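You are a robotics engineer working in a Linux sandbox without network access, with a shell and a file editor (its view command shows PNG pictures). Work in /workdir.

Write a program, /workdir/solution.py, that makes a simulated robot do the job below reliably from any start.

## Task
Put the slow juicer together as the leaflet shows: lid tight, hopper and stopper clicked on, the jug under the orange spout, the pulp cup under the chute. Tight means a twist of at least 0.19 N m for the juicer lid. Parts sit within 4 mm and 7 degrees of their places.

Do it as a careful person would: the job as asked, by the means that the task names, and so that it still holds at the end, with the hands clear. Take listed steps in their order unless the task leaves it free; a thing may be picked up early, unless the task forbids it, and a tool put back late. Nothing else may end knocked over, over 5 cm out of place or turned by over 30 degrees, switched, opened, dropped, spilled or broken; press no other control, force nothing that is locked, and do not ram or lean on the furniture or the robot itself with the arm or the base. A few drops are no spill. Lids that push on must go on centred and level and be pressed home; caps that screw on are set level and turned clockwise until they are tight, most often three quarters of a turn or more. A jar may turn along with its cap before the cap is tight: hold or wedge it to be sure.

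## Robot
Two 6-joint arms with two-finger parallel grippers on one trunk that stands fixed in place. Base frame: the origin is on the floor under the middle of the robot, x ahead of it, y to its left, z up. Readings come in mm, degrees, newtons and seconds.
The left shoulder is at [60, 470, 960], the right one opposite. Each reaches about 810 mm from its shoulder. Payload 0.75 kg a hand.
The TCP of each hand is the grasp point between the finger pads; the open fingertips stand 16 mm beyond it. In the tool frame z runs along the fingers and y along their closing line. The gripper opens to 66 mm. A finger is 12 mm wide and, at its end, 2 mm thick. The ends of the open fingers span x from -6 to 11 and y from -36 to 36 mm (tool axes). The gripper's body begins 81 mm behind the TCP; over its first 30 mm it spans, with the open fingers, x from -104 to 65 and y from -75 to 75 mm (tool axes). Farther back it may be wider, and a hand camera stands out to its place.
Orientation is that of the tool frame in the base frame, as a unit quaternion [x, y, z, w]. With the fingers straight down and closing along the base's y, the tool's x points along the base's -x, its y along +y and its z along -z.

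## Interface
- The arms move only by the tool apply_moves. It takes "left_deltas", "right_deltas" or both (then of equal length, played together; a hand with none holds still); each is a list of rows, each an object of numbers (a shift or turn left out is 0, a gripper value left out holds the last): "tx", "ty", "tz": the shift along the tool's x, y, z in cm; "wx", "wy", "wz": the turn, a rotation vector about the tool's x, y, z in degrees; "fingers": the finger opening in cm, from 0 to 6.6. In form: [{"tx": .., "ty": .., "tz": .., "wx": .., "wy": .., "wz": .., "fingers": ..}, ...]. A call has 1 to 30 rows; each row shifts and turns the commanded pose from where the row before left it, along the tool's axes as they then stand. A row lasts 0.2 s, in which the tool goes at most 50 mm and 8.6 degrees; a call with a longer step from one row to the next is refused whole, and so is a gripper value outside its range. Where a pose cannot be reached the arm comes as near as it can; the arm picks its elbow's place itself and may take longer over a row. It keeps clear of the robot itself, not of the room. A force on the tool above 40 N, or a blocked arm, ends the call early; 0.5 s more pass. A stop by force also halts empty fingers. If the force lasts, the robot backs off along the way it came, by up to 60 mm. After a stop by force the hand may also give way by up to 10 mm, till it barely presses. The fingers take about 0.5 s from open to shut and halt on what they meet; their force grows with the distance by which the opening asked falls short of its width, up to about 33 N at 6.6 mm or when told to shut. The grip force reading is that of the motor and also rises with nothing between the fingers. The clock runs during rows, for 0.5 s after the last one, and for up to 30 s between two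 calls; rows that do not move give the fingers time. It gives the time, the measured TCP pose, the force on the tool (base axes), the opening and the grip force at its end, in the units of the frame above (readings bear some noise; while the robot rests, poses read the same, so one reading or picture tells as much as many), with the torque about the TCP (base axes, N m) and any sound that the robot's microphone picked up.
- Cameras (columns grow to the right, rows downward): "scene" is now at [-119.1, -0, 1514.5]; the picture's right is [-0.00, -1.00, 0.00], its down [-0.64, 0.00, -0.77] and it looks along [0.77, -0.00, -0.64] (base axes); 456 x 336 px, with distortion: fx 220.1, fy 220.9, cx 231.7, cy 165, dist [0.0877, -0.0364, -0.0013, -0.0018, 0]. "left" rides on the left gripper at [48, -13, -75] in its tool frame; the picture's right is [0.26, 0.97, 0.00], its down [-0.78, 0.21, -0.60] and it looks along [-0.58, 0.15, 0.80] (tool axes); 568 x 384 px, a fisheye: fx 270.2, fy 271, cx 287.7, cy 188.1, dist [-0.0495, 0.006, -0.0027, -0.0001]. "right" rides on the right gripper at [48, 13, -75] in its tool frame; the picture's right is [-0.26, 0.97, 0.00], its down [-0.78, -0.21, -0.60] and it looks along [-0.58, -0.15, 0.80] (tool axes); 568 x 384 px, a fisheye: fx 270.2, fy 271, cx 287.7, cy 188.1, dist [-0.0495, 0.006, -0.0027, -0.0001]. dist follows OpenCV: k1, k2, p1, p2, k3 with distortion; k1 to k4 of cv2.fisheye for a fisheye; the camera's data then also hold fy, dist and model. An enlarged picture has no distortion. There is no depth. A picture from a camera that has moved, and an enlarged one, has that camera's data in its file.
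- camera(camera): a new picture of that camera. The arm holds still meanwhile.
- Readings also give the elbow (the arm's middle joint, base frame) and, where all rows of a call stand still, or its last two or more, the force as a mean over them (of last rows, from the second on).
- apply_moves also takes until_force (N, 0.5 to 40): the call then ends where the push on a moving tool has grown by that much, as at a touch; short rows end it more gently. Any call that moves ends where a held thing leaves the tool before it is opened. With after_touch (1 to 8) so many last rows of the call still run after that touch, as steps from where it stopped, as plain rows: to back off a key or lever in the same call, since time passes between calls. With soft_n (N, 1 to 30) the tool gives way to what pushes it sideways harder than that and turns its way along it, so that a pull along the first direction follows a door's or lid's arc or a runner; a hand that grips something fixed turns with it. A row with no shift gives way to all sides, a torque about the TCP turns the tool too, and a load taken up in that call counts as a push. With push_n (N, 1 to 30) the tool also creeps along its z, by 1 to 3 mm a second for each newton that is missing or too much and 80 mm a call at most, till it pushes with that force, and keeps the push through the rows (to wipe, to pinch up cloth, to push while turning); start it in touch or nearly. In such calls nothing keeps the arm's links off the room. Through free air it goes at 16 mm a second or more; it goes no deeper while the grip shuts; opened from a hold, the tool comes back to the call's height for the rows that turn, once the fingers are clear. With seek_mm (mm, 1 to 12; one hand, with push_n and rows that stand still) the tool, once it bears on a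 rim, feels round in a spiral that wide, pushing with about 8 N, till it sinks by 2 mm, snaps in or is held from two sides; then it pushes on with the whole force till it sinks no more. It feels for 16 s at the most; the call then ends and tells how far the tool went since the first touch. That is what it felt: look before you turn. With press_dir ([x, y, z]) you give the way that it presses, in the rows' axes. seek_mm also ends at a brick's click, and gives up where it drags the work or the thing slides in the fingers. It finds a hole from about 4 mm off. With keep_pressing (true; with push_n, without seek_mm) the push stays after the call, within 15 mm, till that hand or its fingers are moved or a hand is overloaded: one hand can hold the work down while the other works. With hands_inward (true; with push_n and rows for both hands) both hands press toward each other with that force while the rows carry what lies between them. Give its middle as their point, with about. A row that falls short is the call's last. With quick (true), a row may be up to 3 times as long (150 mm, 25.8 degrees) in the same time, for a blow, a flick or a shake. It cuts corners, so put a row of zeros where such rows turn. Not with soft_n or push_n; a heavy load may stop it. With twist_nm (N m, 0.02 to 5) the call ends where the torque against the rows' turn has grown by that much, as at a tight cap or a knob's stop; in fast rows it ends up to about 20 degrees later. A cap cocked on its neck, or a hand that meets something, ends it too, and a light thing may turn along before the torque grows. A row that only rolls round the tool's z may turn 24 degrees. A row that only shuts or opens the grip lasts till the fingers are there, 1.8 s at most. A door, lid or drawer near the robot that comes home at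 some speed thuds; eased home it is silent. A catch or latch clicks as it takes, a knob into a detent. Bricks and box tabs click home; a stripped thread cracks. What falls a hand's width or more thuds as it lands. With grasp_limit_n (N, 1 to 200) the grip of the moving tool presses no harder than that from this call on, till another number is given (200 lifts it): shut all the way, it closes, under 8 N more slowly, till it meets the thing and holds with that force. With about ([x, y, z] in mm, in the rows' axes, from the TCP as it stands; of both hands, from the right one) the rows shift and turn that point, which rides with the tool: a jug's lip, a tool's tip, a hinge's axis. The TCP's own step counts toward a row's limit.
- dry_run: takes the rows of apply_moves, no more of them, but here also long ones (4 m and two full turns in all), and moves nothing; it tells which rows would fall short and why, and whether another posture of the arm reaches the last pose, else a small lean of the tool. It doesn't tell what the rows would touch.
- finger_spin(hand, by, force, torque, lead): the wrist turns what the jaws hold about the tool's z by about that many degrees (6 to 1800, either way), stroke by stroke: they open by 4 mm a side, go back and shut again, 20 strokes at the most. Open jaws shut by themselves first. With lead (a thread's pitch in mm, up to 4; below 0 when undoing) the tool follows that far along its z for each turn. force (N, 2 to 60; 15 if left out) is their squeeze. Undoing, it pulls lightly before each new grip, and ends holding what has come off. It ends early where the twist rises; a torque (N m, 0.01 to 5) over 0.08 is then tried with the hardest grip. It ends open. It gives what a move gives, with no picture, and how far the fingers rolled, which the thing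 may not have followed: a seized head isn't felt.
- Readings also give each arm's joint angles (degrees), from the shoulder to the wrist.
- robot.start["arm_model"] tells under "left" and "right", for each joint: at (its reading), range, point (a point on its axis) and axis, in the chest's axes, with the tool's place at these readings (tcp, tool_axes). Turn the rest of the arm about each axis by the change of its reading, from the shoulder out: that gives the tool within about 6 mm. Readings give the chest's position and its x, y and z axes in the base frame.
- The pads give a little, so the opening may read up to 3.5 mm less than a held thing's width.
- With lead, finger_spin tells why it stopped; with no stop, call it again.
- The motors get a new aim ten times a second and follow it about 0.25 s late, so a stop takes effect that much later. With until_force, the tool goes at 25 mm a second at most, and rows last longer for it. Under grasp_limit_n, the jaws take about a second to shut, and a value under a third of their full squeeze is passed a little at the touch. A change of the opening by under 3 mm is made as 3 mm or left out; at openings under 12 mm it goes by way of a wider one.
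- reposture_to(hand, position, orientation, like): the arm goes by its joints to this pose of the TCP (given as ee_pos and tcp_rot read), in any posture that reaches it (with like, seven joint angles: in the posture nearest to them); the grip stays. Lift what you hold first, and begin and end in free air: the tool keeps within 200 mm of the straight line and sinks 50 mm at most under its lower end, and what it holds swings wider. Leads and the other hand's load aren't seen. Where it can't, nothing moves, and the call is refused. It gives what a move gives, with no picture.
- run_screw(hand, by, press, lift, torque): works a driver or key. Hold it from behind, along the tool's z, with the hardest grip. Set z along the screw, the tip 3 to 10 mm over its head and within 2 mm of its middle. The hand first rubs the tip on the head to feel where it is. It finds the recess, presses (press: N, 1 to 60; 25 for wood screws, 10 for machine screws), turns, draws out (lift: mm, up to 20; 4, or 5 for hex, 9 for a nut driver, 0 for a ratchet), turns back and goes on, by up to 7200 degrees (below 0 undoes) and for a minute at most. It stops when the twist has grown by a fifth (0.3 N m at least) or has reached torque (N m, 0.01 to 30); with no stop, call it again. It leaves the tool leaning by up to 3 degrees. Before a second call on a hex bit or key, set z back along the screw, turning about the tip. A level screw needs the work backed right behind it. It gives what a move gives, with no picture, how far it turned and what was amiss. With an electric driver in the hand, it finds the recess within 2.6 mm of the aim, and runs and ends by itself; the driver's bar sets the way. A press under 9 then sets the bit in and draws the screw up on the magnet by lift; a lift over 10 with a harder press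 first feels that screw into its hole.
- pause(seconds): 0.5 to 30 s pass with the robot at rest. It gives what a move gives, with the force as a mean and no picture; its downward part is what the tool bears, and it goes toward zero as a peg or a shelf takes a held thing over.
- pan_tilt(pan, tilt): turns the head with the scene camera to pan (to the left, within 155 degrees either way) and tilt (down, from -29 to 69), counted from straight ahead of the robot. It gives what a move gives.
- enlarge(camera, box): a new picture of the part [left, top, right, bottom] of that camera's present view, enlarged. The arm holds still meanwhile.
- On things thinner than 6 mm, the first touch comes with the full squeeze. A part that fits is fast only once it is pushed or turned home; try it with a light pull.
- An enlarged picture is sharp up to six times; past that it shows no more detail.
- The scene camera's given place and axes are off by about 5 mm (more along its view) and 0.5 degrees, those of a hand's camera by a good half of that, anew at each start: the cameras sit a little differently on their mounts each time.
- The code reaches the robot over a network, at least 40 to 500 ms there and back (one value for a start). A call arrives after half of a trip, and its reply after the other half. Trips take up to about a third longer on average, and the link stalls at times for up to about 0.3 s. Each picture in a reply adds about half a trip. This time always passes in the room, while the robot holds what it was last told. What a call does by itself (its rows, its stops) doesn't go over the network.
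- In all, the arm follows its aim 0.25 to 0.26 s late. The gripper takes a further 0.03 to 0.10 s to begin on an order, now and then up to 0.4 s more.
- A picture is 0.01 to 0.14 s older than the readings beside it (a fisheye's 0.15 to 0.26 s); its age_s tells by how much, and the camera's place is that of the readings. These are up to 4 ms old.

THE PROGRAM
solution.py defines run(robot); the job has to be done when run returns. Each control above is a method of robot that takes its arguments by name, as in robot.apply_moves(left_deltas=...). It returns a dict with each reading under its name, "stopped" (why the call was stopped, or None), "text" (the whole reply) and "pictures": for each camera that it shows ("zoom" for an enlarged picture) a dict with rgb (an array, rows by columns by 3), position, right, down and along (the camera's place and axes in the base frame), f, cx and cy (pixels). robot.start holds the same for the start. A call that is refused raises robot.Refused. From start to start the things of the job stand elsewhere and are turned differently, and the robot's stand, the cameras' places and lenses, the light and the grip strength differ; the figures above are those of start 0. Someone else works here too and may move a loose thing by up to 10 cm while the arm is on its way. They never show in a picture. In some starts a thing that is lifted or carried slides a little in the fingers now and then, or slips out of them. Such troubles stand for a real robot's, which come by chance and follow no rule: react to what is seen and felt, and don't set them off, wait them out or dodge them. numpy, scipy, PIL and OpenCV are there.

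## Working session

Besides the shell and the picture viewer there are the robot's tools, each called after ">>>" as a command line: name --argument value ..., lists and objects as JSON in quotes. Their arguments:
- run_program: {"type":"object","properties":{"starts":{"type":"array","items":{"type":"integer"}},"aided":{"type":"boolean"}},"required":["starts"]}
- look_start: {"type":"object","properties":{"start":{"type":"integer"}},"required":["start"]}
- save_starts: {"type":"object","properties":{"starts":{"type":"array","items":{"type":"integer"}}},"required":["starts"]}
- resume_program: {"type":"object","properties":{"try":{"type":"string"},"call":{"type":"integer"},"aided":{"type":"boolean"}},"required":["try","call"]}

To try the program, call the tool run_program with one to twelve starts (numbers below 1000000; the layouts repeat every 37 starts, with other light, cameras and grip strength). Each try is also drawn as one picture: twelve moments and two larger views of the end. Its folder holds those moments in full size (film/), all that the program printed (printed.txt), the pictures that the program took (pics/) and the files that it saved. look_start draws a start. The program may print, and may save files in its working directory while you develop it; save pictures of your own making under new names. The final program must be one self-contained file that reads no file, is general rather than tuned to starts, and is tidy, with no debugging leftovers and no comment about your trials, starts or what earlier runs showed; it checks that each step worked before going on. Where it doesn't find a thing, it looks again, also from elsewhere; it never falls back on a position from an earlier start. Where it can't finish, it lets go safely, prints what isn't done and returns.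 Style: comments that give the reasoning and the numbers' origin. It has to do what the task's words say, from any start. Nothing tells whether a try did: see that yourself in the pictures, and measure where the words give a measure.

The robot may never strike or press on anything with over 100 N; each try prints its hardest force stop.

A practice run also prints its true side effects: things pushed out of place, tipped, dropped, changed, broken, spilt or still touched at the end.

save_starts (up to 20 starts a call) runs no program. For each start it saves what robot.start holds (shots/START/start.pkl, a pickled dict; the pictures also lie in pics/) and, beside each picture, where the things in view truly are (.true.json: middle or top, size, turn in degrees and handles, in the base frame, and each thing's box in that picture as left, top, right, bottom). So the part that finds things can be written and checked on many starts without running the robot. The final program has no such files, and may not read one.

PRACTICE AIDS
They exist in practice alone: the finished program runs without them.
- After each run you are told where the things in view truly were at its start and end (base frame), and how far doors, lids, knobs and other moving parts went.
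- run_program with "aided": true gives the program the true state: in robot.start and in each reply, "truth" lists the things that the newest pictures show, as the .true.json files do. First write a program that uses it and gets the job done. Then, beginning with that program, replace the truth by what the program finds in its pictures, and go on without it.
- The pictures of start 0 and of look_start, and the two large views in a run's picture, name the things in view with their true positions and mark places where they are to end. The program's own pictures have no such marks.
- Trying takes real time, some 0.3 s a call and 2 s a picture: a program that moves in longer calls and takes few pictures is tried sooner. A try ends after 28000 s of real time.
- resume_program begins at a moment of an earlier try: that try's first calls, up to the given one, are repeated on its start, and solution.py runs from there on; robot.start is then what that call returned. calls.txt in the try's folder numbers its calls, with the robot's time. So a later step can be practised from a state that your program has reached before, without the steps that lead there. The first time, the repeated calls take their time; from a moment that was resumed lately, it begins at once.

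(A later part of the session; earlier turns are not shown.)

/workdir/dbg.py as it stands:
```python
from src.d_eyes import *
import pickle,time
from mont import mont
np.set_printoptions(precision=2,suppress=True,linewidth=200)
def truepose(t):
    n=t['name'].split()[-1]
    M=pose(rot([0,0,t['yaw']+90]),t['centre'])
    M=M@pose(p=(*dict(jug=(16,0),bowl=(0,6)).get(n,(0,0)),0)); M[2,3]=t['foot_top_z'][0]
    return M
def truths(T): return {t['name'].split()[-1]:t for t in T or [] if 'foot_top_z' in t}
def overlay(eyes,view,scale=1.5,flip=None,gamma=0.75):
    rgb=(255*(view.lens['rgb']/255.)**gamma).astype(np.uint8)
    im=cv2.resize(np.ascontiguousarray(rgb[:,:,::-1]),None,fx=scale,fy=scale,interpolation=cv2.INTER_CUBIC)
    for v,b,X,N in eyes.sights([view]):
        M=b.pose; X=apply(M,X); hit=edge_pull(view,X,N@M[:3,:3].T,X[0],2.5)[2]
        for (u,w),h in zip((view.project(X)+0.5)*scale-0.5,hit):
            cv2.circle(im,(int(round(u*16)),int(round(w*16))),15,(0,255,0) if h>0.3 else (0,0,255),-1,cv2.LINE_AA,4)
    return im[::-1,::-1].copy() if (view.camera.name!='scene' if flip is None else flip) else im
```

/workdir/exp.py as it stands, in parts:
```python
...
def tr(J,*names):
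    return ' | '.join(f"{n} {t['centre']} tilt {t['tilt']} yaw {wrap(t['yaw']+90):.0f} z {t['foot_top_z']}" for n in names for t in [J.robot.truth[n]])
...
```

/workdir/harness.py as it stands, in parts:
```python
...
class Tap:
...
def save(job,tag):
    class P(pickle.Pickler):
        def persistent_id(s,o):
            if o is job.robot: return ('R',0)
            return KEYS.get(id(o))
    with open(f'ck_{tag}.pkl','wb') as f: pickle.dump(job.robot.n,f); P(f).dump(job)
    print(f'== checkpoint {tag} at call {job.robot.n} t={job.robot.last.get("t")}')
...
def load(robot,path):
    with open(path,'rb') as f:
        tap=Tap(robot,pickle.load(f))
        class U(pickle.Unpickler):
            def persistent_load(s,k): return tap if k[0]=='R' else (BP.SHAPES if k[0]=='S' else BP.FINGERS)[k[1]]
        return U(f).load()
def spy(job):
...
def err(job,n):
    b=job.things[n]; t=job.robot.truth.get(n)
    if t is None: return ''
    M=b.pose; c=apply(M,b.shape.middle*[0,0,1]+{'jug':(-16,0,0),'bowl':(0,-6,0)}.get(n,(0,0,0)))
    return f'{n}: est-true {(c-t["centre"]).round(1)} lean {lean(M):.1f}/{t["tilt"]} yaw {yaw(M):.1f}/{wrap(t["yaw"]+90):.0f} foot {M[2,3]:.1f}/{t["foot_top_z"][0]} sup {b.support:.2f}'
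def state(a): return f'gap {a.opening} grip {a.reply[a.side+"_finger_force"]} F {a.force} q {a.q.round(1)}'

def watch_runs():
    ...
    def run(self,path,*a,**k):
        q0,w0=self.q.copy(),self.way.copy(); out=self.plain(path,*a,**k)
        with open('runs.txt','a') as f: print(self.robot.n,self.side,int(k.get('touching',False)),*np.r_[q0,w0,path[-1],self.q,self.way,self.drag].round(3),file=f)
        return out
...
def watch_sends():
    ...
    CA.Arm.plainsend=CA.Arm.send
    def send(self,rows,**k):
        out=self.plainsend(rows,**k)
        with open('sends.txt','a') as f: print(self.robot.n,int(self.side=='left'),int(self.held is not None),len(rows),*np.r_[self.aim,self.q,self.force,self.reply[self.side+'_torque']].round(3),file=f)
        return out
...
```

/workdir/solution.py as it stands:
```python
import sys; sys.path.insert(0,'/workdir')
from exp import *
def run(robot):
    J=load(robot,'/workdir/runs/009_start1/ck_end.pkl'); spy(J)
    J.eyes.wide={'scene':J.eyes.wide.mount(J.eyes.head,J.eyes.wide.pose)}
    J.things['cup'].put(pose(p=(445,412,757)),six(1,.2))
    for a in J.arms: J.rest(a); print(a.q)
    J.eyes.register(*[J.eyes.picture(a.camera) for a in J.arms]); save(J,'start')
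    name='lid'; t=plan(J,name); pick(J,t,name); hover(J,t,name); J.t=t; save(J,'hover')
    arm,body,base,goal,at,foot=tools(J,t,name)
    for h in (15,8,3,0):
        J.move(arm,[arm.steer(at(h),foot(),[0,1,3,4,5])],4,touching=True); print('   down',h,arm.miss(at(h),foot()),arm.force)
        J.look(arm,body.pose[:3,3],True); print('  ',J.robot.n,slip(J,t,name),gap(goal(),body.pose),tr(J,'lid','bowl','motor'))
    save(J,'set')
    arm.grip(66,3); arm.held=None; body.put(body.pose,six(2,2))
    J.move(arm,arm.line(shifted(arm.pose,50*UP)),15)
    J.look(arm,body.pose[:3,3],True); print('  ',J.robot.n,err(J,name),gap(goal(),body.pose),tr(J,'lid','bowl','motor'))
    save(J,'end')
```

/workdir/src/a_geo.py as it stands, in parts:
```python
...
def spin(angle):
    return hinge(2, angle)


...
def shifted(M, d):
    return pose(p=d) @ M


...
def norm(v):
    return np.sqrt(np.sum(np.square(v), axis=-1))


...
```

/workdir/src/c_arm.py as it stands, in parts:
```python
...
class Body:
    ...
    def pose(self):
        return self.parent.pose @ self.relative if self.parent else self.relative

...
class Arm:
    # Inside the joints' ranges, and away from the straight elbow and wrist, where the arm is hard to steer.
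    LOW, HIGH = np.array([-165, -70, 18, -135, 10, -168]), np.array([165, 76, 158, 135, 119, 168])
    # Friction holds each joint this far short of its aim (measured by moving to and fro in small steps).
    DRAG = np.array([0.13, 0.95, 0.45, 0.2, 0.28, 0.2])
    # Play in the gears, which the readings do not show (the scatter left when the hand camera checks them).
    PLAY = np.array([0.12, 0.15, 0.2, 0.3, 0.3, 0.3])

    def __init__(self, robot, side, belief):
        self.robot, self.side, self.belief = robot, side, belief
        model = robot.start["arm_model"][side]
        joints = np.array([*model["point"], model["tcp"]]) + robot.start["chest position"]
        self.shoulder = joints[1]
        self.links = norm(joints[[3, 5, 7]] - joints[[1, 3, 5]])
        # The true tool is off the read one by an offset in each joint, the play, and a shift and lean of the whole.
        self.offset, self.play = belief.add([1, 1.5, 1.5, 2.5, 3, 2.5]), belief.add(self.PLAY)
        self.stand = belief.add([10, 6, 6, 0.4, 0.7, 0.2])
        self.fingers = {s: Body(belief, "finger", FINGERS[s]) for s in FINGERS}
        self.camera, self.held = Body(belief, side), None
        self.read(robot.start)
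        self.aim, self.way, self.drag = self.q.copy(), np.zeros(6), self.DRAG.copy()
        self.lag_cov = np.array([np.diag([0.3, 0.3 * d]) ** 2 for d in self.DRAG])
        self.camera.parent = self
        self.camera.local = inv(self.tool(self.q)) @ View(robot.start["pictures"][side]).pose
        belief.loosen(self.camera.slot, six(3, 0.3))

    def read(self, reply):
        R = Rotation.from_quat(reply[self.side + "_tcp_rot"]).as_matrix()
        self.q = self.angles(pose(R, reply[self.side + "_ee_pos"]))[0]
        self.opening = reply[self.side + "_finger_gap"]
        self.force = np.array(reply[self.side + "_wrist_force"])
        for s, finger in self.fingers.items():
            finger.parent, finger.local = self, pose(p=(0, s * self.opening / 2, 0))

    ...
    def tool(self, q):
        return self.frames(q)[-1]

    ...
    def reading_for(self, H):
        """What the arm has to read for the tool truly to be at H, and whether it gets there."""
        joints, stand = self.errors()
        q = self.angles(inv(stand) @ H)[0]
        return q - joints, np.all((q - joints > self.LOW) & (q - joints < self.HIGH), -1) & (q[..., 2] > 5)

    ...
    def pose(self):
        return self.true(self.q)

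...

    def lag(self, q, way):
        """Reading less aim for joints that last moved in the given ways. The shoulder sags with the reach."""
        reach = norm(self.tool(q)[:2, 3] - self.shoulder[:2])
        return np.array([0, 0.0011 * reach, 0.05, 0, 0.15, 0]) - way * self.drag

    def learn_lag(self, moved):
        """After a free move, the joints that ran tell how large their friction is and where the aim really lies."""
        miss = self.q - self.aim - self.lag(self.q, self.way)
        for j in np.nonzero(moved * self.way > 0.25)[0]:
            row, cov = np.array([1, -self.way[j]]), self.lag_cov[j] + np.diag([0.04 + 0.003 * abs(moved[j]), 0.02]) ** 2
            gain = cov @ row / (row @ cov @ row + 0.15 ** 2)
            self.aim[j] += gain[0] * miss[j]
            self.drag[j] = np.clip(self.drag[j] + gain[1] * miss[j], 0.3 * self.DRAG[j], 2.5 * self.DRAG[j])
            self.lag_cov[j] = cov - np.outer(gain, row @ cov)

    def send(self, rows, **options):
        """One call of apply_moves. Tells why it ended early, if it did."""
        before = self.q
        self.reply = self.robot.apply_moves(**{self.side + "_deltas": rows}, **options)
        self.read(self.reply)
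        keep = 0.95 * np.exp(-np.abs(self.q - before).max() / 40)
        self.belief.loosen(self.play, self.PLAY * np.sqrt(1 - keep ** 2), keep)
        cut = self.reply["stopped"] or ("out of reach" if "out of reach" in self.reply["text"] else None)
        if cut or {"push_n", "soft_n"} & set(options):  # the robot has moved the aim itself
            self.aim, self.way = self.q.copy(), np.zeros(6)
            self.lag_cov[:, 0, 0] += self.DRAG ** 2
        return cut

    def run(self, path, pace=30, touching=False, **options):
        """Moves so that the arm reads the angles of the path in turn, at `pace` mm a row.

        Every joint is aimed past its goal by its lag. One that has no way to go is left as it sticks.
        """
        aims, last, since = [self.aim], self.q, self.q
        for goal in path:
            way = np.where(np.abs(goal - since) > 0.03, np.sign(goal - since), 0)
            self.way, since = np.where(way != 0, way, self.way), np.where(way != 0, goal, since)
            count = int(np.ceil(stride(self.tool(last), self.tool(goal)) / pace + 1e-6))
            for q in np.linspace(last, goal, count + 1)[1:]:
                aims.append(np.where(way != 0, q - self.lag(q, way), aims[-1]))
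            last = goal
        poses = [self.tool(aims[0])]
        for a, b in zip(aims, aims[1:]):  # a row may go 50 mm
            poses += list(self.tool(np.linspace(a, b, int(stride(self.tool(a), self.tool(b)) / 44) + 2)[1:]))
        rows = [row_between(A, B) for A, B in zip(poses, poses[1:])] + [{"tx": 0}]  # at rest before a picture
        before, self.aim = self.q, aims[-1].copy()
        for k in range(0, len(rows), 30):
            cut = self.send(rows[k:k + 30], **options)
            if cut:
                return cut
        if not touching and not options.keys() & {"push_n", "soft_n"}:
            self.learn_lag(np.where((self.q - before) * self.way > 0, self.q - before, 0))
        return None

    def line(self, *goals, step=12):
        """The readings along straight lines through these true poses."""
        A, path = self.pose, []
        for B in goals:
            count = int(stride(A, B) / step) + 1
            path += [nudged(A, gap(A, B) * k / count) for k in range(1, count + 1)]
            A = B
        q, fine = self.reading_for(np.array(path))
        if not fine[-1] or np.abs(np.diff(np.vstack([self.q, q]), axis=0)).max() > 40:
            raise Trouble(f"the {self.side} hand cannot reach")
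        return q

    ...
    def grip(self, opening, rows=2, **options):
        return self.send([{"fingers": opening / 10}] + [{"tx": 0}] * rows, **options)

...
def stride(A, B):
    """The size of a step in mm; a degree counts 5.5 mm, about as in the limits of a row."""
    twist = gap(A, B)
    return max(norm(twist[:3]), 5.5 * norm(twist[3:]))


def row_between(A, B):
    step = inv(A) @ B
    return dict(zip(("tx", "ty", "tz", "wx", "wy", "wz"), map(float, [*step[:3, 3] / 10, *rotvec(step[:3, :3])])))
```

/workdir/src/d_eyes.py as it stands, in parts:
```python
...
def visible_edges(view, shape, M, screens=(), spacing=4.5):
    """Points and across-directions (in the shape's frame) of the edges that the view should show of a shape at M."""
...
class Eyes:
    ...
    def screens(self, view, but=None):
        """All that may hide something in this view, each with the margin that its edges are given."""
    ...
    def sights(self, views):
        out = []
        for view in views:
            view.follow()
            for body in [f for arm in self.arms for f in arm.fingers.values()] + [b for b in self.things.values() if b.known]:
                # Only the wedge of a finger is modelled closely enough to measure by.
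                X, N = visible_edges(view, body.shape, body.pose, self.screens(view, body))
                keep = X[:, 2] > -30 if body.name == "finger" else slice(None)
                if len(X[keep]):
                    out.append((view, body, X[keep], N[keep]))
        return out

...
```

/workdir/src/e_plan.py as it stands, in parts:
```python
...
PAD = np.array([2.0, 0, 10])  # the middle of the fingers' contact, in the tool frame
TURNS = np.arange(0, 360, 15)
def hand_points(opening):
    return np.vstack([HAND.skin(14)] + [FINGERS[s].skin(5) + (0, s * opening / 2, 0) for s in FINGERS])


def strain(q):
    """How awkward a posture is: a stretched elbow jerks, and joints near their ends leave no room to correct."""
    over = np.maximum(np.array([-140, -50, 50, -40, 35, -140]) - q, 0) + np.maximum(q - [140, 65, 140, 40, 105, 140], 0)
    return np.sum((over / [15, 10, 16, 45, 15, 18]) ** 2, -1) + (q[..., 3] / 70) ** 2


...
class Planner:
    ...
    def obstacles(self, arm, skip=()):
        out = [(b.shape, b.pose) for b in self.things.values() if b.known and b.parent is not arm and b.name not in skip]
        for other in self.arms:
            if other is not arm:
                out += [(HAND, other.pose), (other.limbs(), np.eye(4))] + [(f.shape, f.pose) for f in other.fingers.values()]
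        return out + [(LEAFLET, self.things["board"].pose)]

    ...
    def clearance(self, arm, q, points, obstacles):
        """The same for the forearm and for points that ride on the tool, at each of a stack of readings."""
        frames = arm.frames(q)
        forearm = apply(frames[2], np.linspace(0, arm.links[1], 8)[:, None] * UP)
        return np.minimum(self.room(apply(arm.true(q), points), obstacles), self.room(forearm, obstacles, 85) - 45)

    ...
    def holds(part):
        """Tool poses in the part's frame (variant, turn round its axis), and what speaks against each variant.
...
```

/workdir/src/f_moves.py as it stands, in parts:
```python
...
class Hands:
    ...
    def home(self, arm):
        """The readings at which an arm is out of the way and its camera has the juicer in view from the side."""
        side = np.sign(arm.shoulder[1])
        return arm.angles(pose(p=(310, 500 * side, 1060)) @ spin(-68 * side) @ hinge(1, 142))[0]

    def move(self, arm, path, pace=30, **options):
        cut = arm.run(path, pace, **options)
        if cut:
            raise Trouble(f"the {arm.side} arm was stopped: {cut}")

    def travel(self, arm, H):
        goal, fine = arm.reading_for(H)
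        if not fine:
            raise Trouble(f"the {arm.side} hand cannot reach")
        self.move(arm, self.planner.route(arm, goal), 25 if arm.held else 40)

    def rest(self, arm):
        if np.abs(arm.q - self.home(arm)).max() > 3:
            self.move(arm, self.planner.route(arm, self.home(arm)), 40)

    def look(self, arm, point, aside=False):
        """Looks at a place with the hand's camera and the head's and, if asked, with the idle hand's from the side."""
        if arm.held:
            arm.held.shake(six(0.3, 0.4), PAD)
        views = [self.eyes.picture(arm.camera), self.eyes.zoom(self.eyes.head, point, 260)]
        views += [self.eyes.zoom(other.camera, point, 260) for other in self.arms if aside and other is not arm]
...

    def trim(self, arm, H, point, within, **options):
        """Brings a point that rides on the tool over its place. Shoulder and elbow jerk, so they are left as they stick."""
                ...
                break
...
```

View /workdir/tmp/a.png

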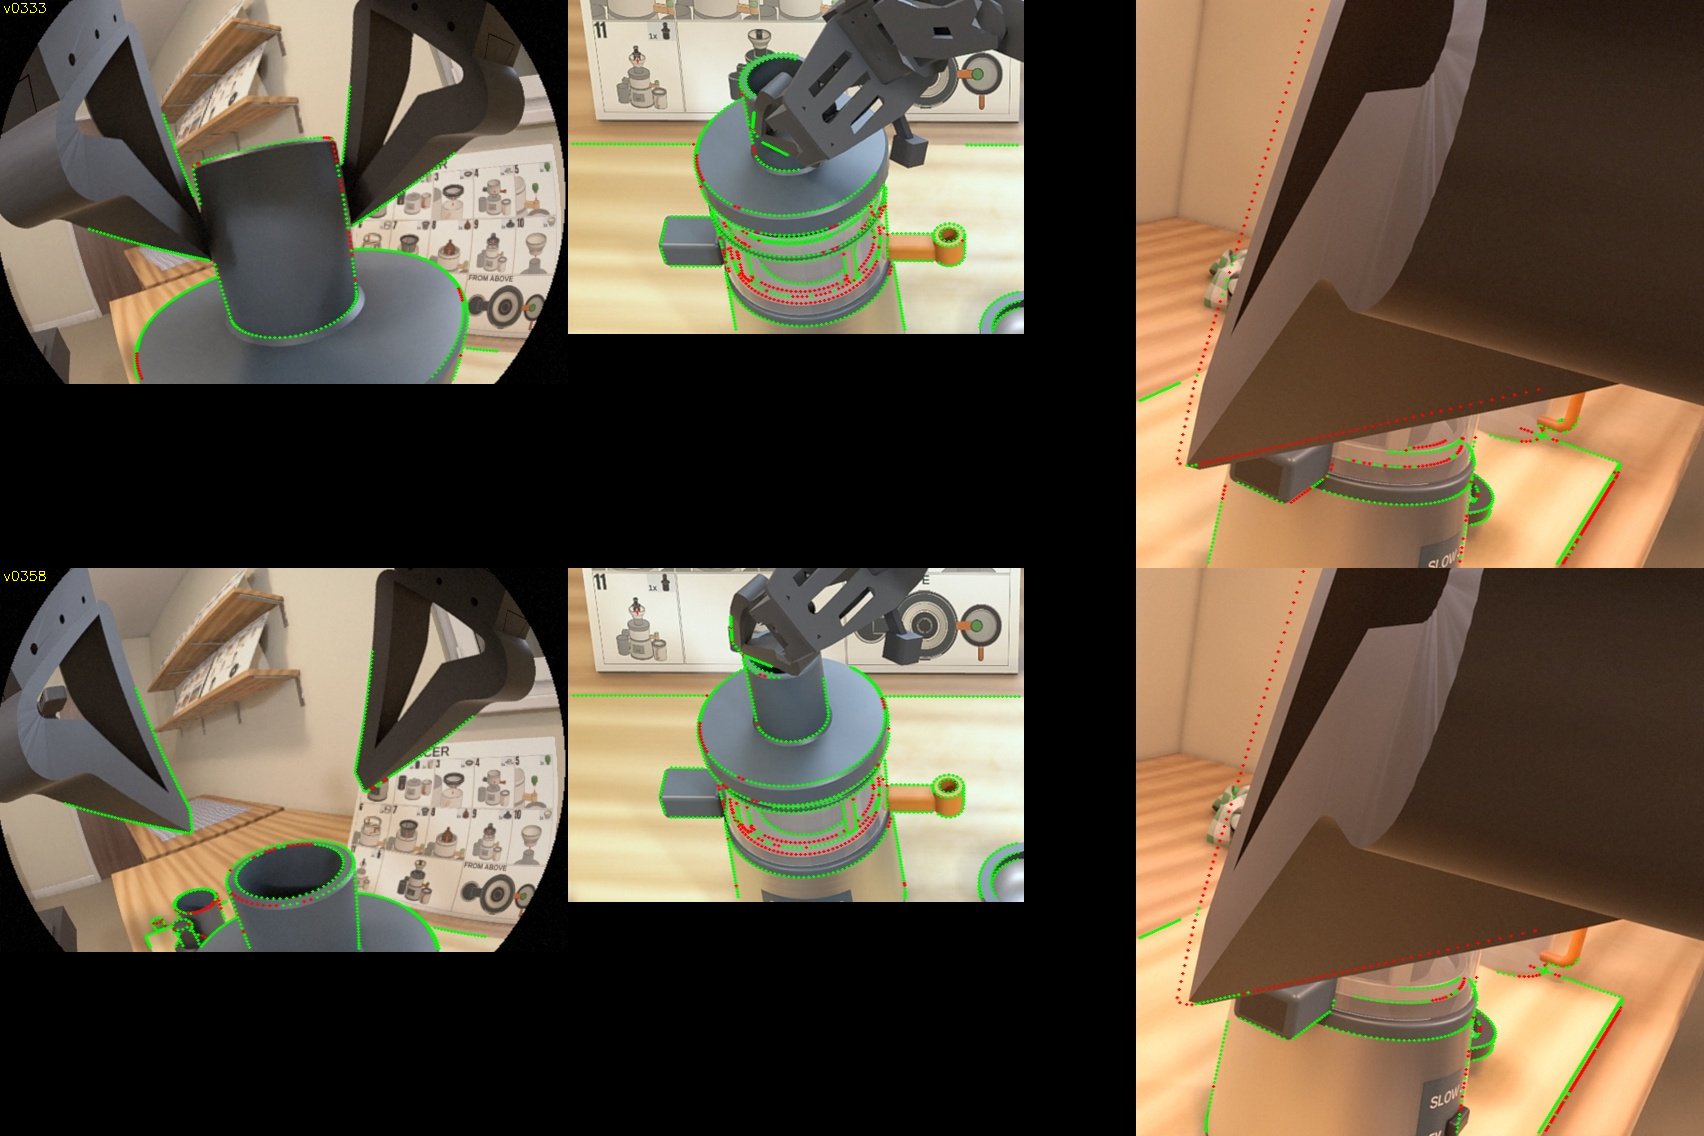

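```bash
cd /workdir && cat runs/008_start0/solution.py; ls runs/008_start0; head -30 runs/008_start0/printed.txt | cut -c1-220
```

```text
import sys; sys.path.insert(0,'/workdir')
from dev import *
def run(robot):
    D=Dev(robot); K={h:Kin(robot.start,h) for h in ('left','right')}; out=[]
    for h,s in (('left',1),('right',-1)):
        gojoint(D,h,K[h],[solve(K[h],h,tool((250,560*s,1080),10*s,10))])
    for Q in ({'left':[10,0,110,10,65,20],'right':[20,35,50,-10,70,20]},{'left':[45,20,75,-15,50,30],'right':[5,-15,125,20,55,-40]}):
        for h in Q:
            Q[h]=np.array(Q[h],float); print(K[h].fk(Q[h])[:3,3]); gojoint(D,h,K[h],[Q[h]])
        amp=np.array([.5,1,1,.7,.7,.7])
        for a in list(np.arange(0,3.1,.5))+list(np.arange(2.5,-3.1,-.5))+list(np.arange(-2.5,.1,.5))+[0.1,0.2,0.3,0.4,0.5,0.5,-3,-3,3,3,0]:
            G={h:K[h].fk(Q[h]+a*amp*[1,-1,1,1,1,1]) for h in Q}
            n=3 if max(len(interp(D.cmd[h],G[h],15,3)) for h in Q)>1 else 1
            rows={}
            for h in Q:
                q0=K[h].ik(D.cmd[h],Q[h])[0]; q1=K[h].ik(G[h],Q[h])[0]; P=[K[h].fk(q0+(q1-q0)*k/n) for k in range(n+1)]
                rows[h+'_deltas']=[row(a_,b_) for a_,b_ in zip(P,P[1:])]
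            D.r=robot.apply_moves(**rows); D.cmd=dict(G)
            if D.r['stopped']: print(D.r['stopped'])
            out.append((a,{h:(K[h].ik(G[h],Q[h])[0],K[h].ik(pose(D.r,h),Q[h])[0],joints(D.r,h),np.r_[D.r[h+'_wrist_force'],D.r[h+'_torque']]) for h in Q}))
    print(repr(D.r['left_ee_pos']),repr(D.r['left_tcp_rot']))
    pickle.dump(out,open('out.pkl','wb'))
calls.txt
film
film.png
out.pkl
pics
printed.txt
solution.py
[408.85971493 376.68261544 961.01234369]
[ 638.57204682 -293.94851532 1019.53258653]
[ 492.7623508    93.33942931 1037.02168937]
[ 370.64431185 -386.43043404  978.91681622]
[488.7, 95.7, 1037.1] [0.172, 0.933, -0.086, 0.304]
```

View /workdir/runs/016_start1/v0304.jpg

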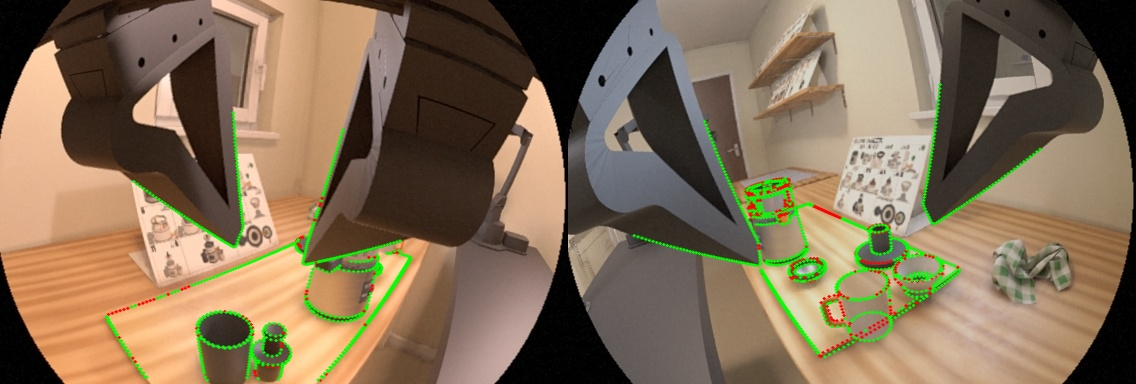

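```bash
cd /workdir && python3 - <<'E'
import pickle,numpy as np,cv2
np.set_printoptions(precision=2,suppress=True,linewidth=200)
ims=[]
for run in ('008_start0','008_start1'):
    out=pickle.load(open(f'runs/{run}/out.pkl','rb')); n=len(out)//2
    for part in (out[:n],out[n:]):
        for h in ('left','right'):
            c=np.array([o[1][h][0] for o in part]); r=np.array([o[1][h][1] for o in part]); j=np.array([o[1][h][2] for o in part])
            row=[]
            for k in range(6):
                im=np.full((130,230,3),255,np.uint8); x=c[:,k]-c[0,k]; y=j[:,k]-c[:,k]
                P=np.c_[115+x*35,65-y*(32 if k in(1,2) else 80)].astype(int)
                cv2.line(im,(0,65),(229,65),(200,200,200)); cv2.polylines(im,[P[:-5]],False,(255,0,0)); 
                for p in P[-5:]: cv2.circle(im,tuple(map(int,p)),2,(0,0,255),-1)
                cv2.rectangle(im,(0,0),(229,129),(0,0,0)); row.append(im)
            ims.append(np.hstack(row))
cv2.imwrite('tmp/a.png',np.vstack(ims))
E
```

```text
(no output)
```

View /workdir/tmp/a.png

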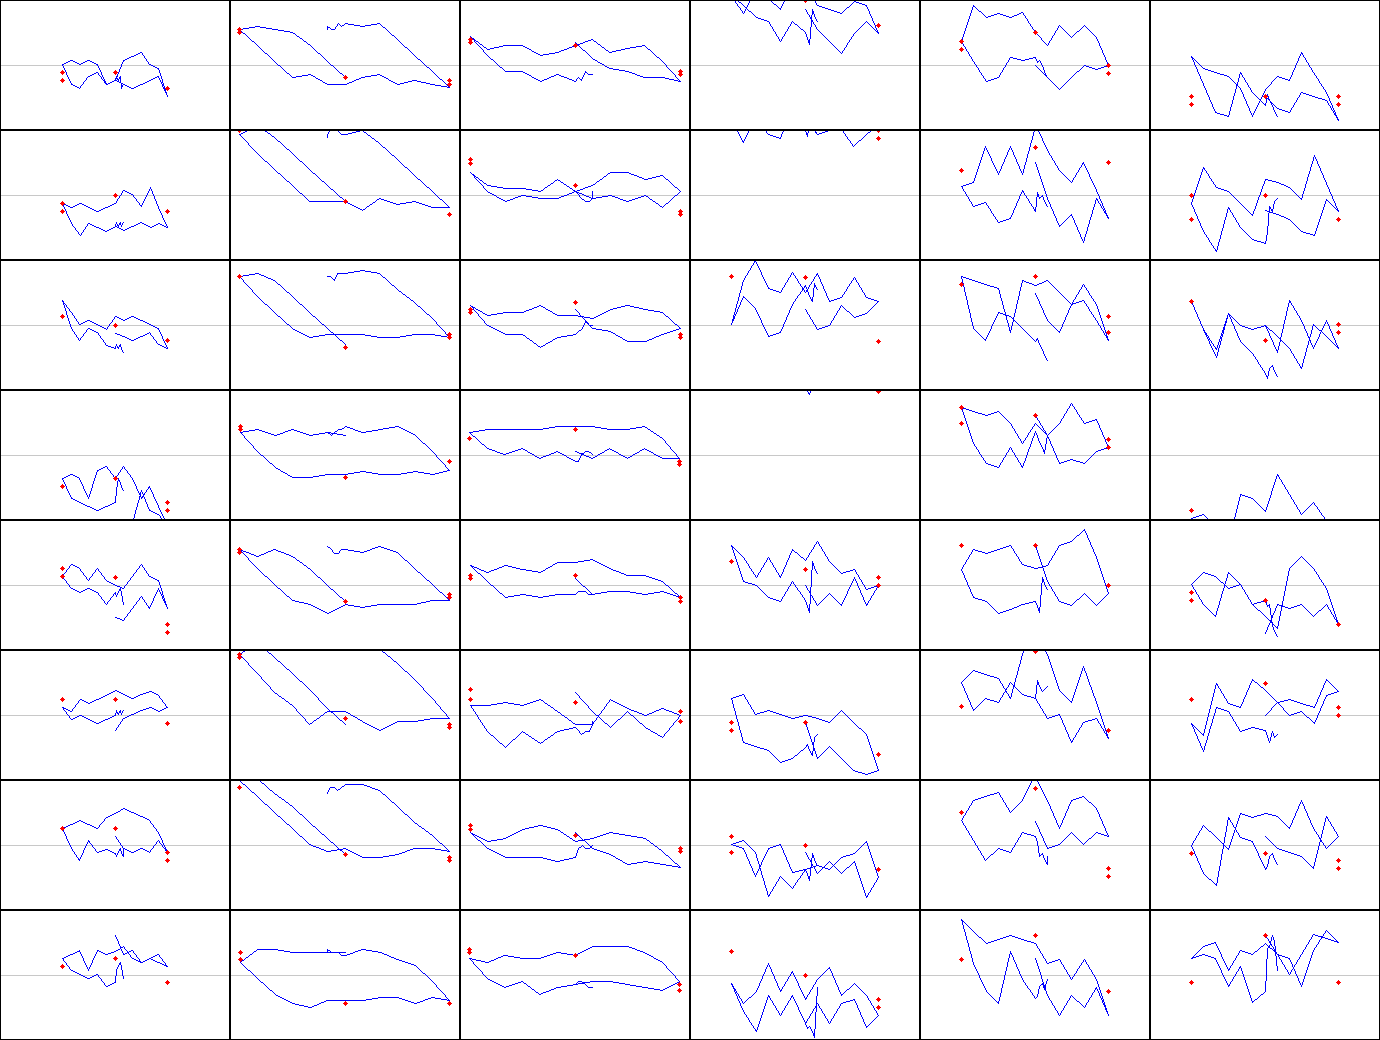

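```bash
cd /workdir && python3 - <<'E'
s=open('src/f_moves.py').read()
s=s.replace("spin(-68 * side)","spin(-88 * side)")
open('src/f_moves.py','w').write(s)
s=open('src/d_eyes.py').read()
s=s.replace('''                X, N = visible_edges(view, body.shape, body.pose, self.screens(view, body))
                keep = X[:, 2] > -30 if body.name == "finger" else slice(None)
''','''                if body.name == "finger" and body.parent is view.camera.parent and "dist" not in view.lens:
                    continue
                X, N = visible_edges(view, body.shape, body.pose, self.screens(view, body))
                keep = X[:, 2] > -30 if body.name == "finger" else slice(None)
''').replace("closely enough to measure by.","closely enough to measure by, and not at an enlarged close-up.")
open('src/d_eyes.py','w').write(s)
E
cat > solution.py <<'E'
import sys; sys.path.insert(0,'/workdir')
from exp import *
def run(robot):
    J=Hands(Tap(robot)); L,R=J.arms; out=[]
    for a in J.arms:
        q=J.home(a); P=a.tool(np.linspace(a.aim,q,40)); 
        for k in (0,20): a.send([row_between(A,B) for A,B in zip(P[k:k+20],P[k+1:k+21])])
        a.aim=q.copy()
    a=R
    for j,st in ((0,.12),(3,.15),(4,.15),(1,.35),(2,.25)):
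        for d in [1]*16+[-1]*16:
            q=a.aim.copy(); q[j]+=d*st
            a.send([row_between(a.tool(a.aim),a.tool(q)),{'tx':0}]); a.aim=q
            p=robot.enlarge(camera=a.side,box=[208.,108.,368.,268.])['pictures']['zoom']
            out.append((j,q,a.q.copy(),a.reply[a.side+'_joint angles'],a.force,a.reply[a.side+'_torque'],cv2.cvtColor(np.asarray(p['rgb']),cv2.COLOR_RGB2GRAY),p['f']))
    pickle.dump(out,open('out.pkl','wb'))
E
```

```text
(no output)
```

>>> run_program --starts '[1]' --aided true

```text
start 1: the program ran to its end; ended at 255 s after 324 calls; force stops 0; side effects: none; picture: runs/017_start1/film.png
truly, at the start (base frame, mm): juice jug middle [420.0, -268.0, 803.0], turned -113.0 degrees; froth sieve middle [424.0, -51.0, 772.0], turned 87.0 degrees; pulp cup middle [391.0, 450.0, 807.0], turned -90.0 degrees; juicer bowl middle [604.0, 119.0, 796.0], turned -90.0 degrees; wiper cage middle [604.0, 315.0, 788.0], turned -90.0 degrees; juicer strainer middle [604.0, 455.0, 791.0], turned -90.0 degrees; juicer auger middle [486.0, 490.0, 794.0], turned 32.0 degrees; juicer pusher middle [402.0, 366.0, 807.0], turned 73.0 degrees; spout stopper middle [376.0, 533.0, 759.0], turned 28.0 degrees; juicer lid middle [604.0, -95.0, 794.0], turned -90.0 degrees; juicer hopper middle [569.0, -258.0, 782.0], turned 144.0 degrees; juicer motor middle [421.0, 120.0, 838.0], turned -90.0 degrees; long bamboo board middle [506.0, 120.0, 751.0], turned -90.0 degrees
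truly, at the end (base frame, mm): juice jug middle [420.0, -268.0, 803.0], turned -113.0 degrees; froth sieve middle [424.0, -51.0, 772.0], turned 87.0 degrees; pulp cup middle [391.0, 450.0, 807.0], turned -90.0 degrees; juicer bowl middle [604.0, 119.0, 796.0], turned -90.0 degrees; wiper cage middle [604.0, 315.0, 788.0], turned -90.0 degrees; juicer strainer middle [604.0, 455.0, 791.0], turned -90.0 degrees; juicer auger middle [486.0, 490.0, 794.0], turned 32.0 degrees; juicer pusher middle [402.0, 366.0, 807.0], turned 73.0 degrees; spout stopper middle [376.0, 533.0, 759.0], turned 28.0 degrees; juicer lid middle [604.0, -95.0, 794.0], turned -90.0 degrees; juicer hopper middle [569.0, -258.0, 782.0], turned 144.0 degrees
```

```bash
cd /workdir && cat > tmp/ripple.py <<'E'
import pickle,numpy as np,cv2
np.set_printoptions(precision=2,suppress=True,linewidth=200)
out=pickle.load(open('runs/017_start1/out.pkl','rb')); ims=[]
for j in (0,3,4,1,2):
    O=[o for o in out if o[0]==j]; ref=O[7][6]
    p0=cv2.goodFeaturesToTrack(ref[150:420,150:420],40,0.02,10)+150
    sh=[]
    for o in O:
        p1,st,_=cv2.calcOpticalFlowPyrLK(ref,o[6],p0.astype(np.float32),None,winSize=(41,41),maxLevel=4); sh.append(np.mean((p1-p0)[:,0],0))
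    sh=np.array(sh); u=np.linalg.svd(sh-sh.mean(0))[2][0]; s=sh@u
    cmd=np.array([o[1][j] for o in O]); rd=np.array([o[2][j] for o in O]); jr=np.array([o[3][[0,1,3,4,5,6][j]] for o in O])
    k=np.polyfit(rd,s,1); tru=(s-k[1])/k[0]; jr=jr*np.sign(np.polyfit(rd,jr,1)[0]); jr+=np.mean(rd-jr)
    print(j,'px/deg',k[0],'read-true sd',np.std(rd-tru),'jr-true',np.std(jr-tru),'jr-rd',np.std(jr-rd))
    im=np.full((260,600,3),255,np.uint8); sc=100 if j in(1,2) else 250; m=np.mean(tru-cmd)
    for y,c in ((rd,(255,0,0)),(tru,(0,0,255)),(jr,(0,180,0))):
        cv2.polylines(im,[np.c_[20+(cmd-cmd.min())/np.ptp(cmd)*560,130-(y-cmd-m)*sc].astype(int)],False,c,1,cv2.LINE_AA)
    cv2.putText(im,f'j{j+1} mean {m:.2f} scale {sc}px/deg',(5,15),0,.5,(0,0,0)); ims.append(im)
ims.append(cv2.cvtColor(cv2.resize(ref,(600,260)),cv2.COLOR_GRAY2BGR))
cv2.imwrite('tmp/a.png',np.vstack([np.hstack(ims[k:k+2]) for k in (0,2,4)]))
E
python3 tmp/ripple.py
```

```text
0 px/deg 15.577666487045631 read-true sd 0.06304463386162852 jr-true 0.06287264281205536 jr-rd 0.049674702163981614
3 px/deg 16.196539860861375 read-true sd 0.03136002143510613 jr-true 0.03251748246090267 jr-rd 0.04795438828551647
4 px/deg 14.497495726056986 read-true sd 0.04754301067081486 jr-true 0.03753386548306707 jr-rd 0.05158077698827647
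1 px/deg 2.489861831113164 read-true sd 0.3819638551646299 jr-true 0.3906727271610502 jr-rd 0.04944617181649949
2 px/deg 6.591077245314354 read-true sd 0.1569591717228478 jr-true 0.14885120118653836 jr-rd 0.03414241014609493
```

View /workdir/tmp/a.png

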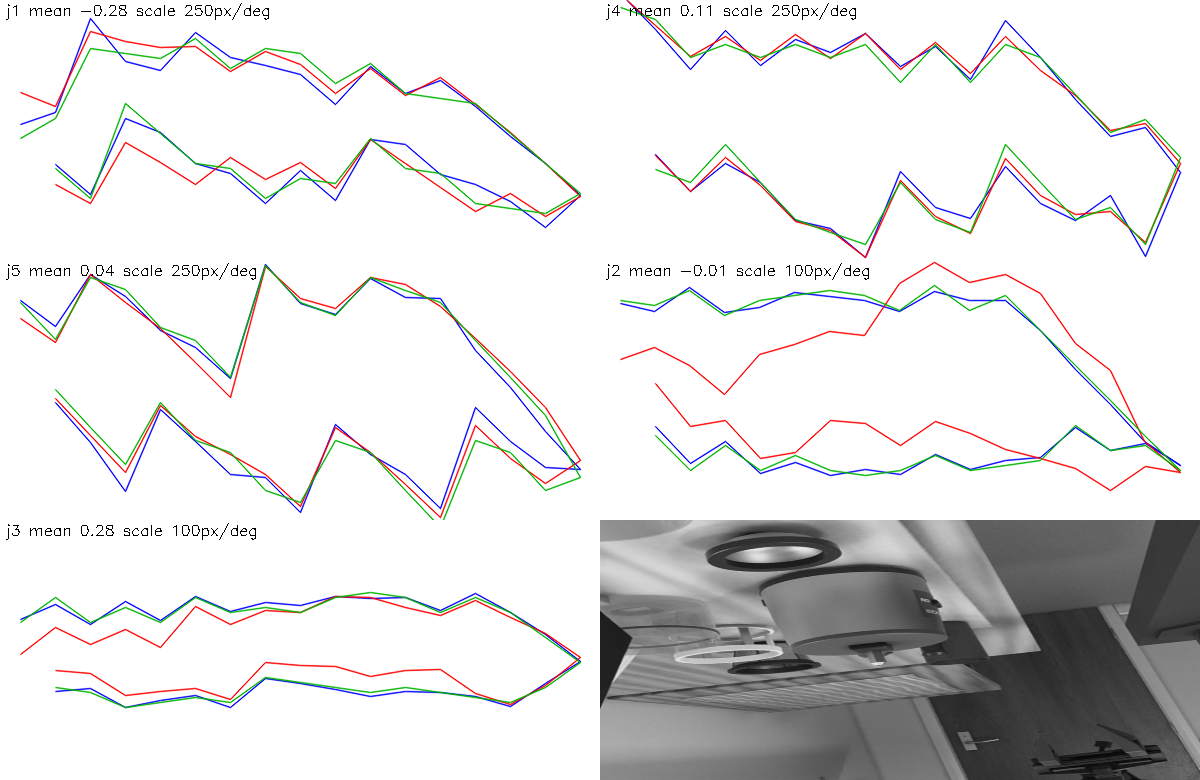

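```bash
cd /workdir
python3 - <<'E'
s=open('src/c_arm.py').read()
s=s.replace("DRAG = np.array([0.13, 0.95, 0.45, 0.2, 0.28, 0.2])","DRAG = np.array([0.17, 0.95, 0.45, 0.27, 0.32, 0.22])")
s=s.replace("self.aim, self.way, self.drag = self.q.copy(), np.zeros(6), self.DRAG.copy()","self.aim, self.way, self.bias, self.drag = self.q.copy(), np.zeros(6), np.zeros(6), self.DRAG.copy()")
s=s.replace("np.diag([0.3, 0.3 * d]) ** 2","np.diag([0.3, 0.2 * d]) ** 2")
a=s.index('    def lag('); b=s.index('    def send(')
s=s[:a]+'''    def lag(self, q, way):
        """Reading less aim for joints that last moved in the given ways. The shoulder sags with the reach."""
        reach = norm(self.tool(q)[:2, 3] - self.shoulder[:2])
        return np.array([0, 0.0011 * reach, 0.05, 0, 0.15, 0]) + self.bias - way * self.drag

    def learn_lag(self, way, moved):
        """After a free move, the joints that were driven tell how they sag and how large their friction is."""
        miss = self.q - self.aim - self.lag(self.q, way)
        for j in np.nonzero(way)[0]:
            row, cov = np.array([1, -way[j]]), self.lag_cov[j] + np.diag([0.1 + 0.004 * moved[j], 0.005]) ** 2
            gain = cov @ row / (row @ cov @ row + 0.15 ** 2)
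            self.bias[j] += gain[0] * miss[j]
            self.drag[j] = np.clip(self.drag[j] + gain[1] * miss[j], 0.6 * self.DRAG[j], 2 * self.DRAG[j])
            self.lag_cov[j] = cov - np.outer(gain, row @ cov)

'''+s[b:]
s=s.replace('''        keep = 0.95 * np.exp(-np.abs(self.q - before).max() / 40)
''','''        keep = 0.98 * np.exp(-np.abs(self.q - before).max() / 40)
''')
s=s.replace('''        if cut or {"push_n", "soft_n"} & set(options):  # the robot has moved the aim itself
            self.aim, self.way = self.q.copy(), np.zeros(6)
            self.lag_cov[:, 0, 0] += self.DRAG ** 2
''','''        if cut:  # the robot now aims at the pose that it reads
            self.aim = self.q.copy()
''')
a=s.index('        aims, last, since ='); b=s.index('    def line(')
s=s[:a]+'''        aims, last, since, driven = [self.aim], self.q, self.q, np.zeros(6)
        for goal in path:
            way = np.where(np.abs(goal - since) > 0.08, np.sign(goal - since), 0)
            driven, since = np.where(way != 0, way, driven), np.where(way != 0, goal, since)
            count = int(stride(self.tool(last), self.tool(goal)) / pace) + 1
            for q in np.linspace(last, goal, count + 1)[1:]:
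                aims.append(np.where(way != 0, q - self.lag(q, way), aims[-1]))
            last = goal
        poses = [self.tool(aims[0])]
        for a, b in zip(aims, aims[1:]):  # a row may go 50 mm
            poses += list(self.tool(np.linspace(a, b, int(stride(self.tool(a), self.tool(b)) / 44) + 2)[1:]))
        rows = [row_between(A, B) for A, B in zip(poses, poses[1:])] + [{"tx": 0}]  # at rest before a picture
        before, self.aim = self.q, aims[-1].copy()
        for k in range(0, len(rows), 30):
            cut = self.send(rows[k:k + 30], **options)
            if cut:
                return cut
        if not touching:
            self.learn_lag(driven, np.abs(self.q - before))
        return None

'''+s[b:]
s=s.replace("self.aim, self.way, self.bias, self.drag = self.q.copy(), np.zeros(6), np.zeros(6), self.DRAG.copy()","self.aim, self.bias, self.drag = self.q.copy(), np.zeros(6), self.DRAG.copy()")
open('src/c_arm.py','w').write(s)
s=open('harness.py').read()
s=s.replace("q0,w0=self.q.copy(),self.way.copy();","q0,w0=self.q.copy(),self.aim.copy();").replace("self.q,self.way,self.drag]","self.q,self.bias,self.drag]")
open('harness.py','w').write(s)
s=open('src/e_plan.py').read()
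s+='''
    def stroke(self, arm):
        """The best way for this arm to turn the lid: its cost, the hold, and the turns between which it can swing."""
        lid, (holds, _) = self.things["lid"].pose, self.holds(PARTS["lid"])
        points, others, best = hand_points(66), self.obstacles(arm, skip=["lid"]), (np.inf, None, None)
        for hold in holds[10:17]:  # pitched by 0 to 60 degrees
            q, fine = arm.reading_for(lid @ hold)
            cost = np.where(fine & (self.clearance(arm, q, points, others) > 6), strain(q), np.inf)
            for first, count in itertools.product(range(len(TURNS)), range(4, 12)):
                k = (first - np.arange(count + 1)) % len(TURNS)
                if np.abs(np.diff(q[k], axis=0)).max() < 40:
                    option = cost[k].max() + 30 / count, hold[first], TURNS[count]
                    best = min(best, option, key=lambda o: o[0])
        return best
'''
open('src/e_plan.py','w').write(s)
E
cat > solution.py <<'E'
import sys; sys.path.insert(0,'/workdir')
from exp import *
def run(robot):
    J=load(robot,'/workdir/runs/016_start1/ck_end.pkl'); spy(J)
    for a in J.arms: a.bias=np.zeros(6); a.drag=a.DRAG.copy(); a.grip(66)
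    L,R=J.arms; J.rest(R); lid=J.things['lid']
    cost,hold,span=J.planner.stroke(L); print(cost,span,hold)
    axis=lambda: pose(p=lid.pose[:3,3])@spin(yaw(lid0))
    lid0=lid.pose
    at=lambda th,h=0: shifted(axis()@spin(-th)@hold,h*UP)
    J.travel(L,at(0,50)); J.look(L,lid.pose[:3,3],True); print(err(J,'lid'))
    J.move(L,L.line(at(0)),12); J.look(L,lid.pose[:3,3],True); print(err(J,'lid')); J.trim(L,at(0),PAD,.8); print(L.miss(at(0),PAD))
    J.hold,J.span,J.lid0=hold,span,lid0
    save(J,'around')
    for k in range(5):
        L.grip(0,6,grasp_limit_n=12); print('shut',state(L))
        for th in np.arange(30,span+1,30):
            J.move(L,L.line(at(th-15),at(th)),20,touching=True)
            T=np.array(L.reply['left_torque']); F=L.force
            robot_=J.robot.enlarge(camera='scene',box=[170.,80.,250.,140.])
            print('  ',J.robot.n,th,L.miss(at(th),PAD),F,T,'Tz %.2f'%(T[2]+np.cross(L.pose[:3,3]-lid.pose[:3,3],F)[2]/1000),tr(J,'lid','bowl','motor'))
        L.grip(66,3,grasp_limit_n=200)
        J.move(L,L.line(*[at(th) for th in np.arange(th-15,-1,-15)]),30); J.look(L,lid.pose[:3,3],True); print(err(J,'lid'));  J.trim(L,at(0),PAD,.8)
        save(J,f's{k}')
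E
```

```text
(no output)
```

>>> resume_program --try "016_start1" --call 358 --aided true

```text
start 1: the program crashed; ended at 740 s after 102 calls; force stops 0; side effects: ju lid is still touched; picture: runs/018_start1/film.png
truly, at the start (base frame, mm): juice jug middle [420.0, -268.0, 803.0], turned -113.0 degrees; froth sieve middle [424.0, -51.0, 772.0], turned 87.0 degrees; pulp cup middle [391.0, 450.0, 807.0], turned -90.0 degrees; juicer bowl middle [604.0, 119.0, 796.0], turned -90.0 degrees; wiper cage middle [604.0, 315.0, 788.0], turned -90.0 degrees; juicer strainer middle [604.0, 455.0, 791.0], turned -90.0 degrees; juicer auger middle [486.0, 490.0, 794.0], turned 32.0 degrees; juicer pusher middle [402.0, 366.0, 807.0], turned 73.0 degrees; spout stopper middle [376.0, 533.0, 759.0], turned 28.0 degrees; juicer lid middle [604.0, -95.0, 794.0], turned -90.0 degrees; juicer hopper middle [569.0, -258.0, 782.0], turned 144.0 degrees; juicer motor middle [421.0, 120.0, 838.0], turned -90.0 degrees; long bamboo board middle [506.0, 120.0, 751.0], turned -90.0 degrees
truly, at the end (base frame, mm): juice jug middle [420.0, -268.0, 803.0], turned -113.0 degrees; froth sieve middle [424.0, -51.0, 772.0], turned 87.0 degrees; pulp cup middle [445.0, 412.0, 807.0], turned -100.0 degrees; juicer bowl middle [432.0, 107.0, 928.0], turned -95.0 degrees; wiper cage middle [432.0, 114.0, 928.0], turned -96.0 degrees; juicer strainer middle [432.0, 113.0, 931.0], turned -150.0 degrees; juicer pusher middle [402.0, 366.0, 807.0], turned 73.0 degrees; spout stopper middle [376.0, 533.0, 759.0], turned 28.0 degrees; juicer lid middle [438.0, 109.0, 989.0], turned -25.0 degrees; juicer hopper middle [569.0, -258.0, 782.0], turned 144.0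 degrees; juicer motor middle [427.0, 119.0, 841.0], turned -93.0 degrees; long bamboo board middle [506.0, 120.0, 751.0], turned -90.0 degrees; juicer leaflet middle [812.0, 160.0, 878.0], turned -90.0 degrees
.0, 838.0] tilt 0 yaw 0 z [757.0, 919.0]
   443 90 [ 1.01 -2.65  1.06  0.02 -0.36 -1.52] [-8.3  6.1 -0.7] [-0.04 -0.33  0.43] Tz 0.45 lid [421.0, 120.0, 983.0] tilt 0 yaw 67 z [946.0, 1020.0] | bowl [421.0, 114.0, 921.0] tilt 0 yaw -3 z [882.0, 960.0] | motor [421.0, 120.0, 838.0] tilt 0 yaw 0 z [757.0, 919.0]
   445 120 [-1.73 -4.82  0.11 -0.64 -0.21 -1.71] [-10.8   9.3  -0.2] [-0.02 -0.33  0.41] Tz 0.49 lid [423.0, 119.0, 984.0] tilt 1 yaw 66 z [945.0, 1022.0] | bowl [422.0, 114.0, 922.0] tilt 1 yaw -5 z [881.0, 963.0] | motor [422.0, 121.0, 838.0] tilt 0 yaw -2 z [757.0, 919.0]
   447 150 [ -9.11 -12.95  -0.16  -1.12   0.59  -2.29] [-9.7 15.9 -0.6] [-0.16 -0.25  0.23] Tz 0.52 lid [422.0, 118.0, 984.0] tilt 1 yaw 66 z [945.0, 1023.0] | bowl [422.0, 113.0, 922.0] tilt 1 yaw -4 z [880.0, 964.0] | motor [422.0, 121.0, 838.0] tilt 0 yaw -2 z [757.0, 919.0]
lid: est-true [-0.8 -2.   7.9] lean 0.0/0 yaw -15.8/66 foot 953.9/946.0 sup 0.36
== checkpoint s3 at call 454 t=722.6
shut gap 49.2 grip 9.9 F [-4.1  5.2 -0.5] q [-52.1  41.4  47.2  23.1  92.8 -78.3]
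   457 30 [ 5.56 -0.11 -3.56  0.66 -0.15 -0.33] [ 1.1 -6.1  7.8] [0.39 0.33 0.36] Tz 0.40 lid [430.0, 120.0, 984.0] tilt 2 yaw 65 z [944.0, 1024.0] | bowl [427.0, 114.0, 923.0] tilt 2 yaw -5 z [881.0, 964.0] | motor [425.0, 121.0, 839.0] tilt 2 yaw -2 z [756.0, 922.0]
   459 60 [ 2.63 -4.55 -8.59  0.32  0.56 -0.34] [-3.1  1.6  6.2] [ 0.13 -0.09  0.07] Tz 0.08 lid [438.0, 112.0, 989.0] tilt 7 yaw 65 z [943.0, 1034.0] | bowl [432.0, 110.0, 927.0] tilt 7 yaw -5 z [876.0, 978.0] | motor [426.0, 120.0, 840.0] tilt 3 yaw -2 z [756.0, 925.0]
   [460] apply_moves stopped in row 6 (left hand): the held thing left the tool; the commanded pose is now the measured one ['stopped in row 6 (left hand): the held thing left the tool; the commanded pose is now the measured one']
Traceback (most recent call last):
  File "solution.py", line 18, in run
    J.move(L,L.line(at(th-15),at(th)),20,touching=True)
    ~~~~~~^^^^^^^^^^^^^^^^^^^^^^^^^^^^^^^^^^^^^^^^^^^^^
  File "/workdir/src/f_moves.py", line 22, in move
    raise Trouble(f"the {arm.side} arm was stopped: {cut}")
src.c_arm.Trouble: the left arm was stopped: stopped in row 6 (left hand): the held thing left the tool; the commanded pose is now the measured one
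```

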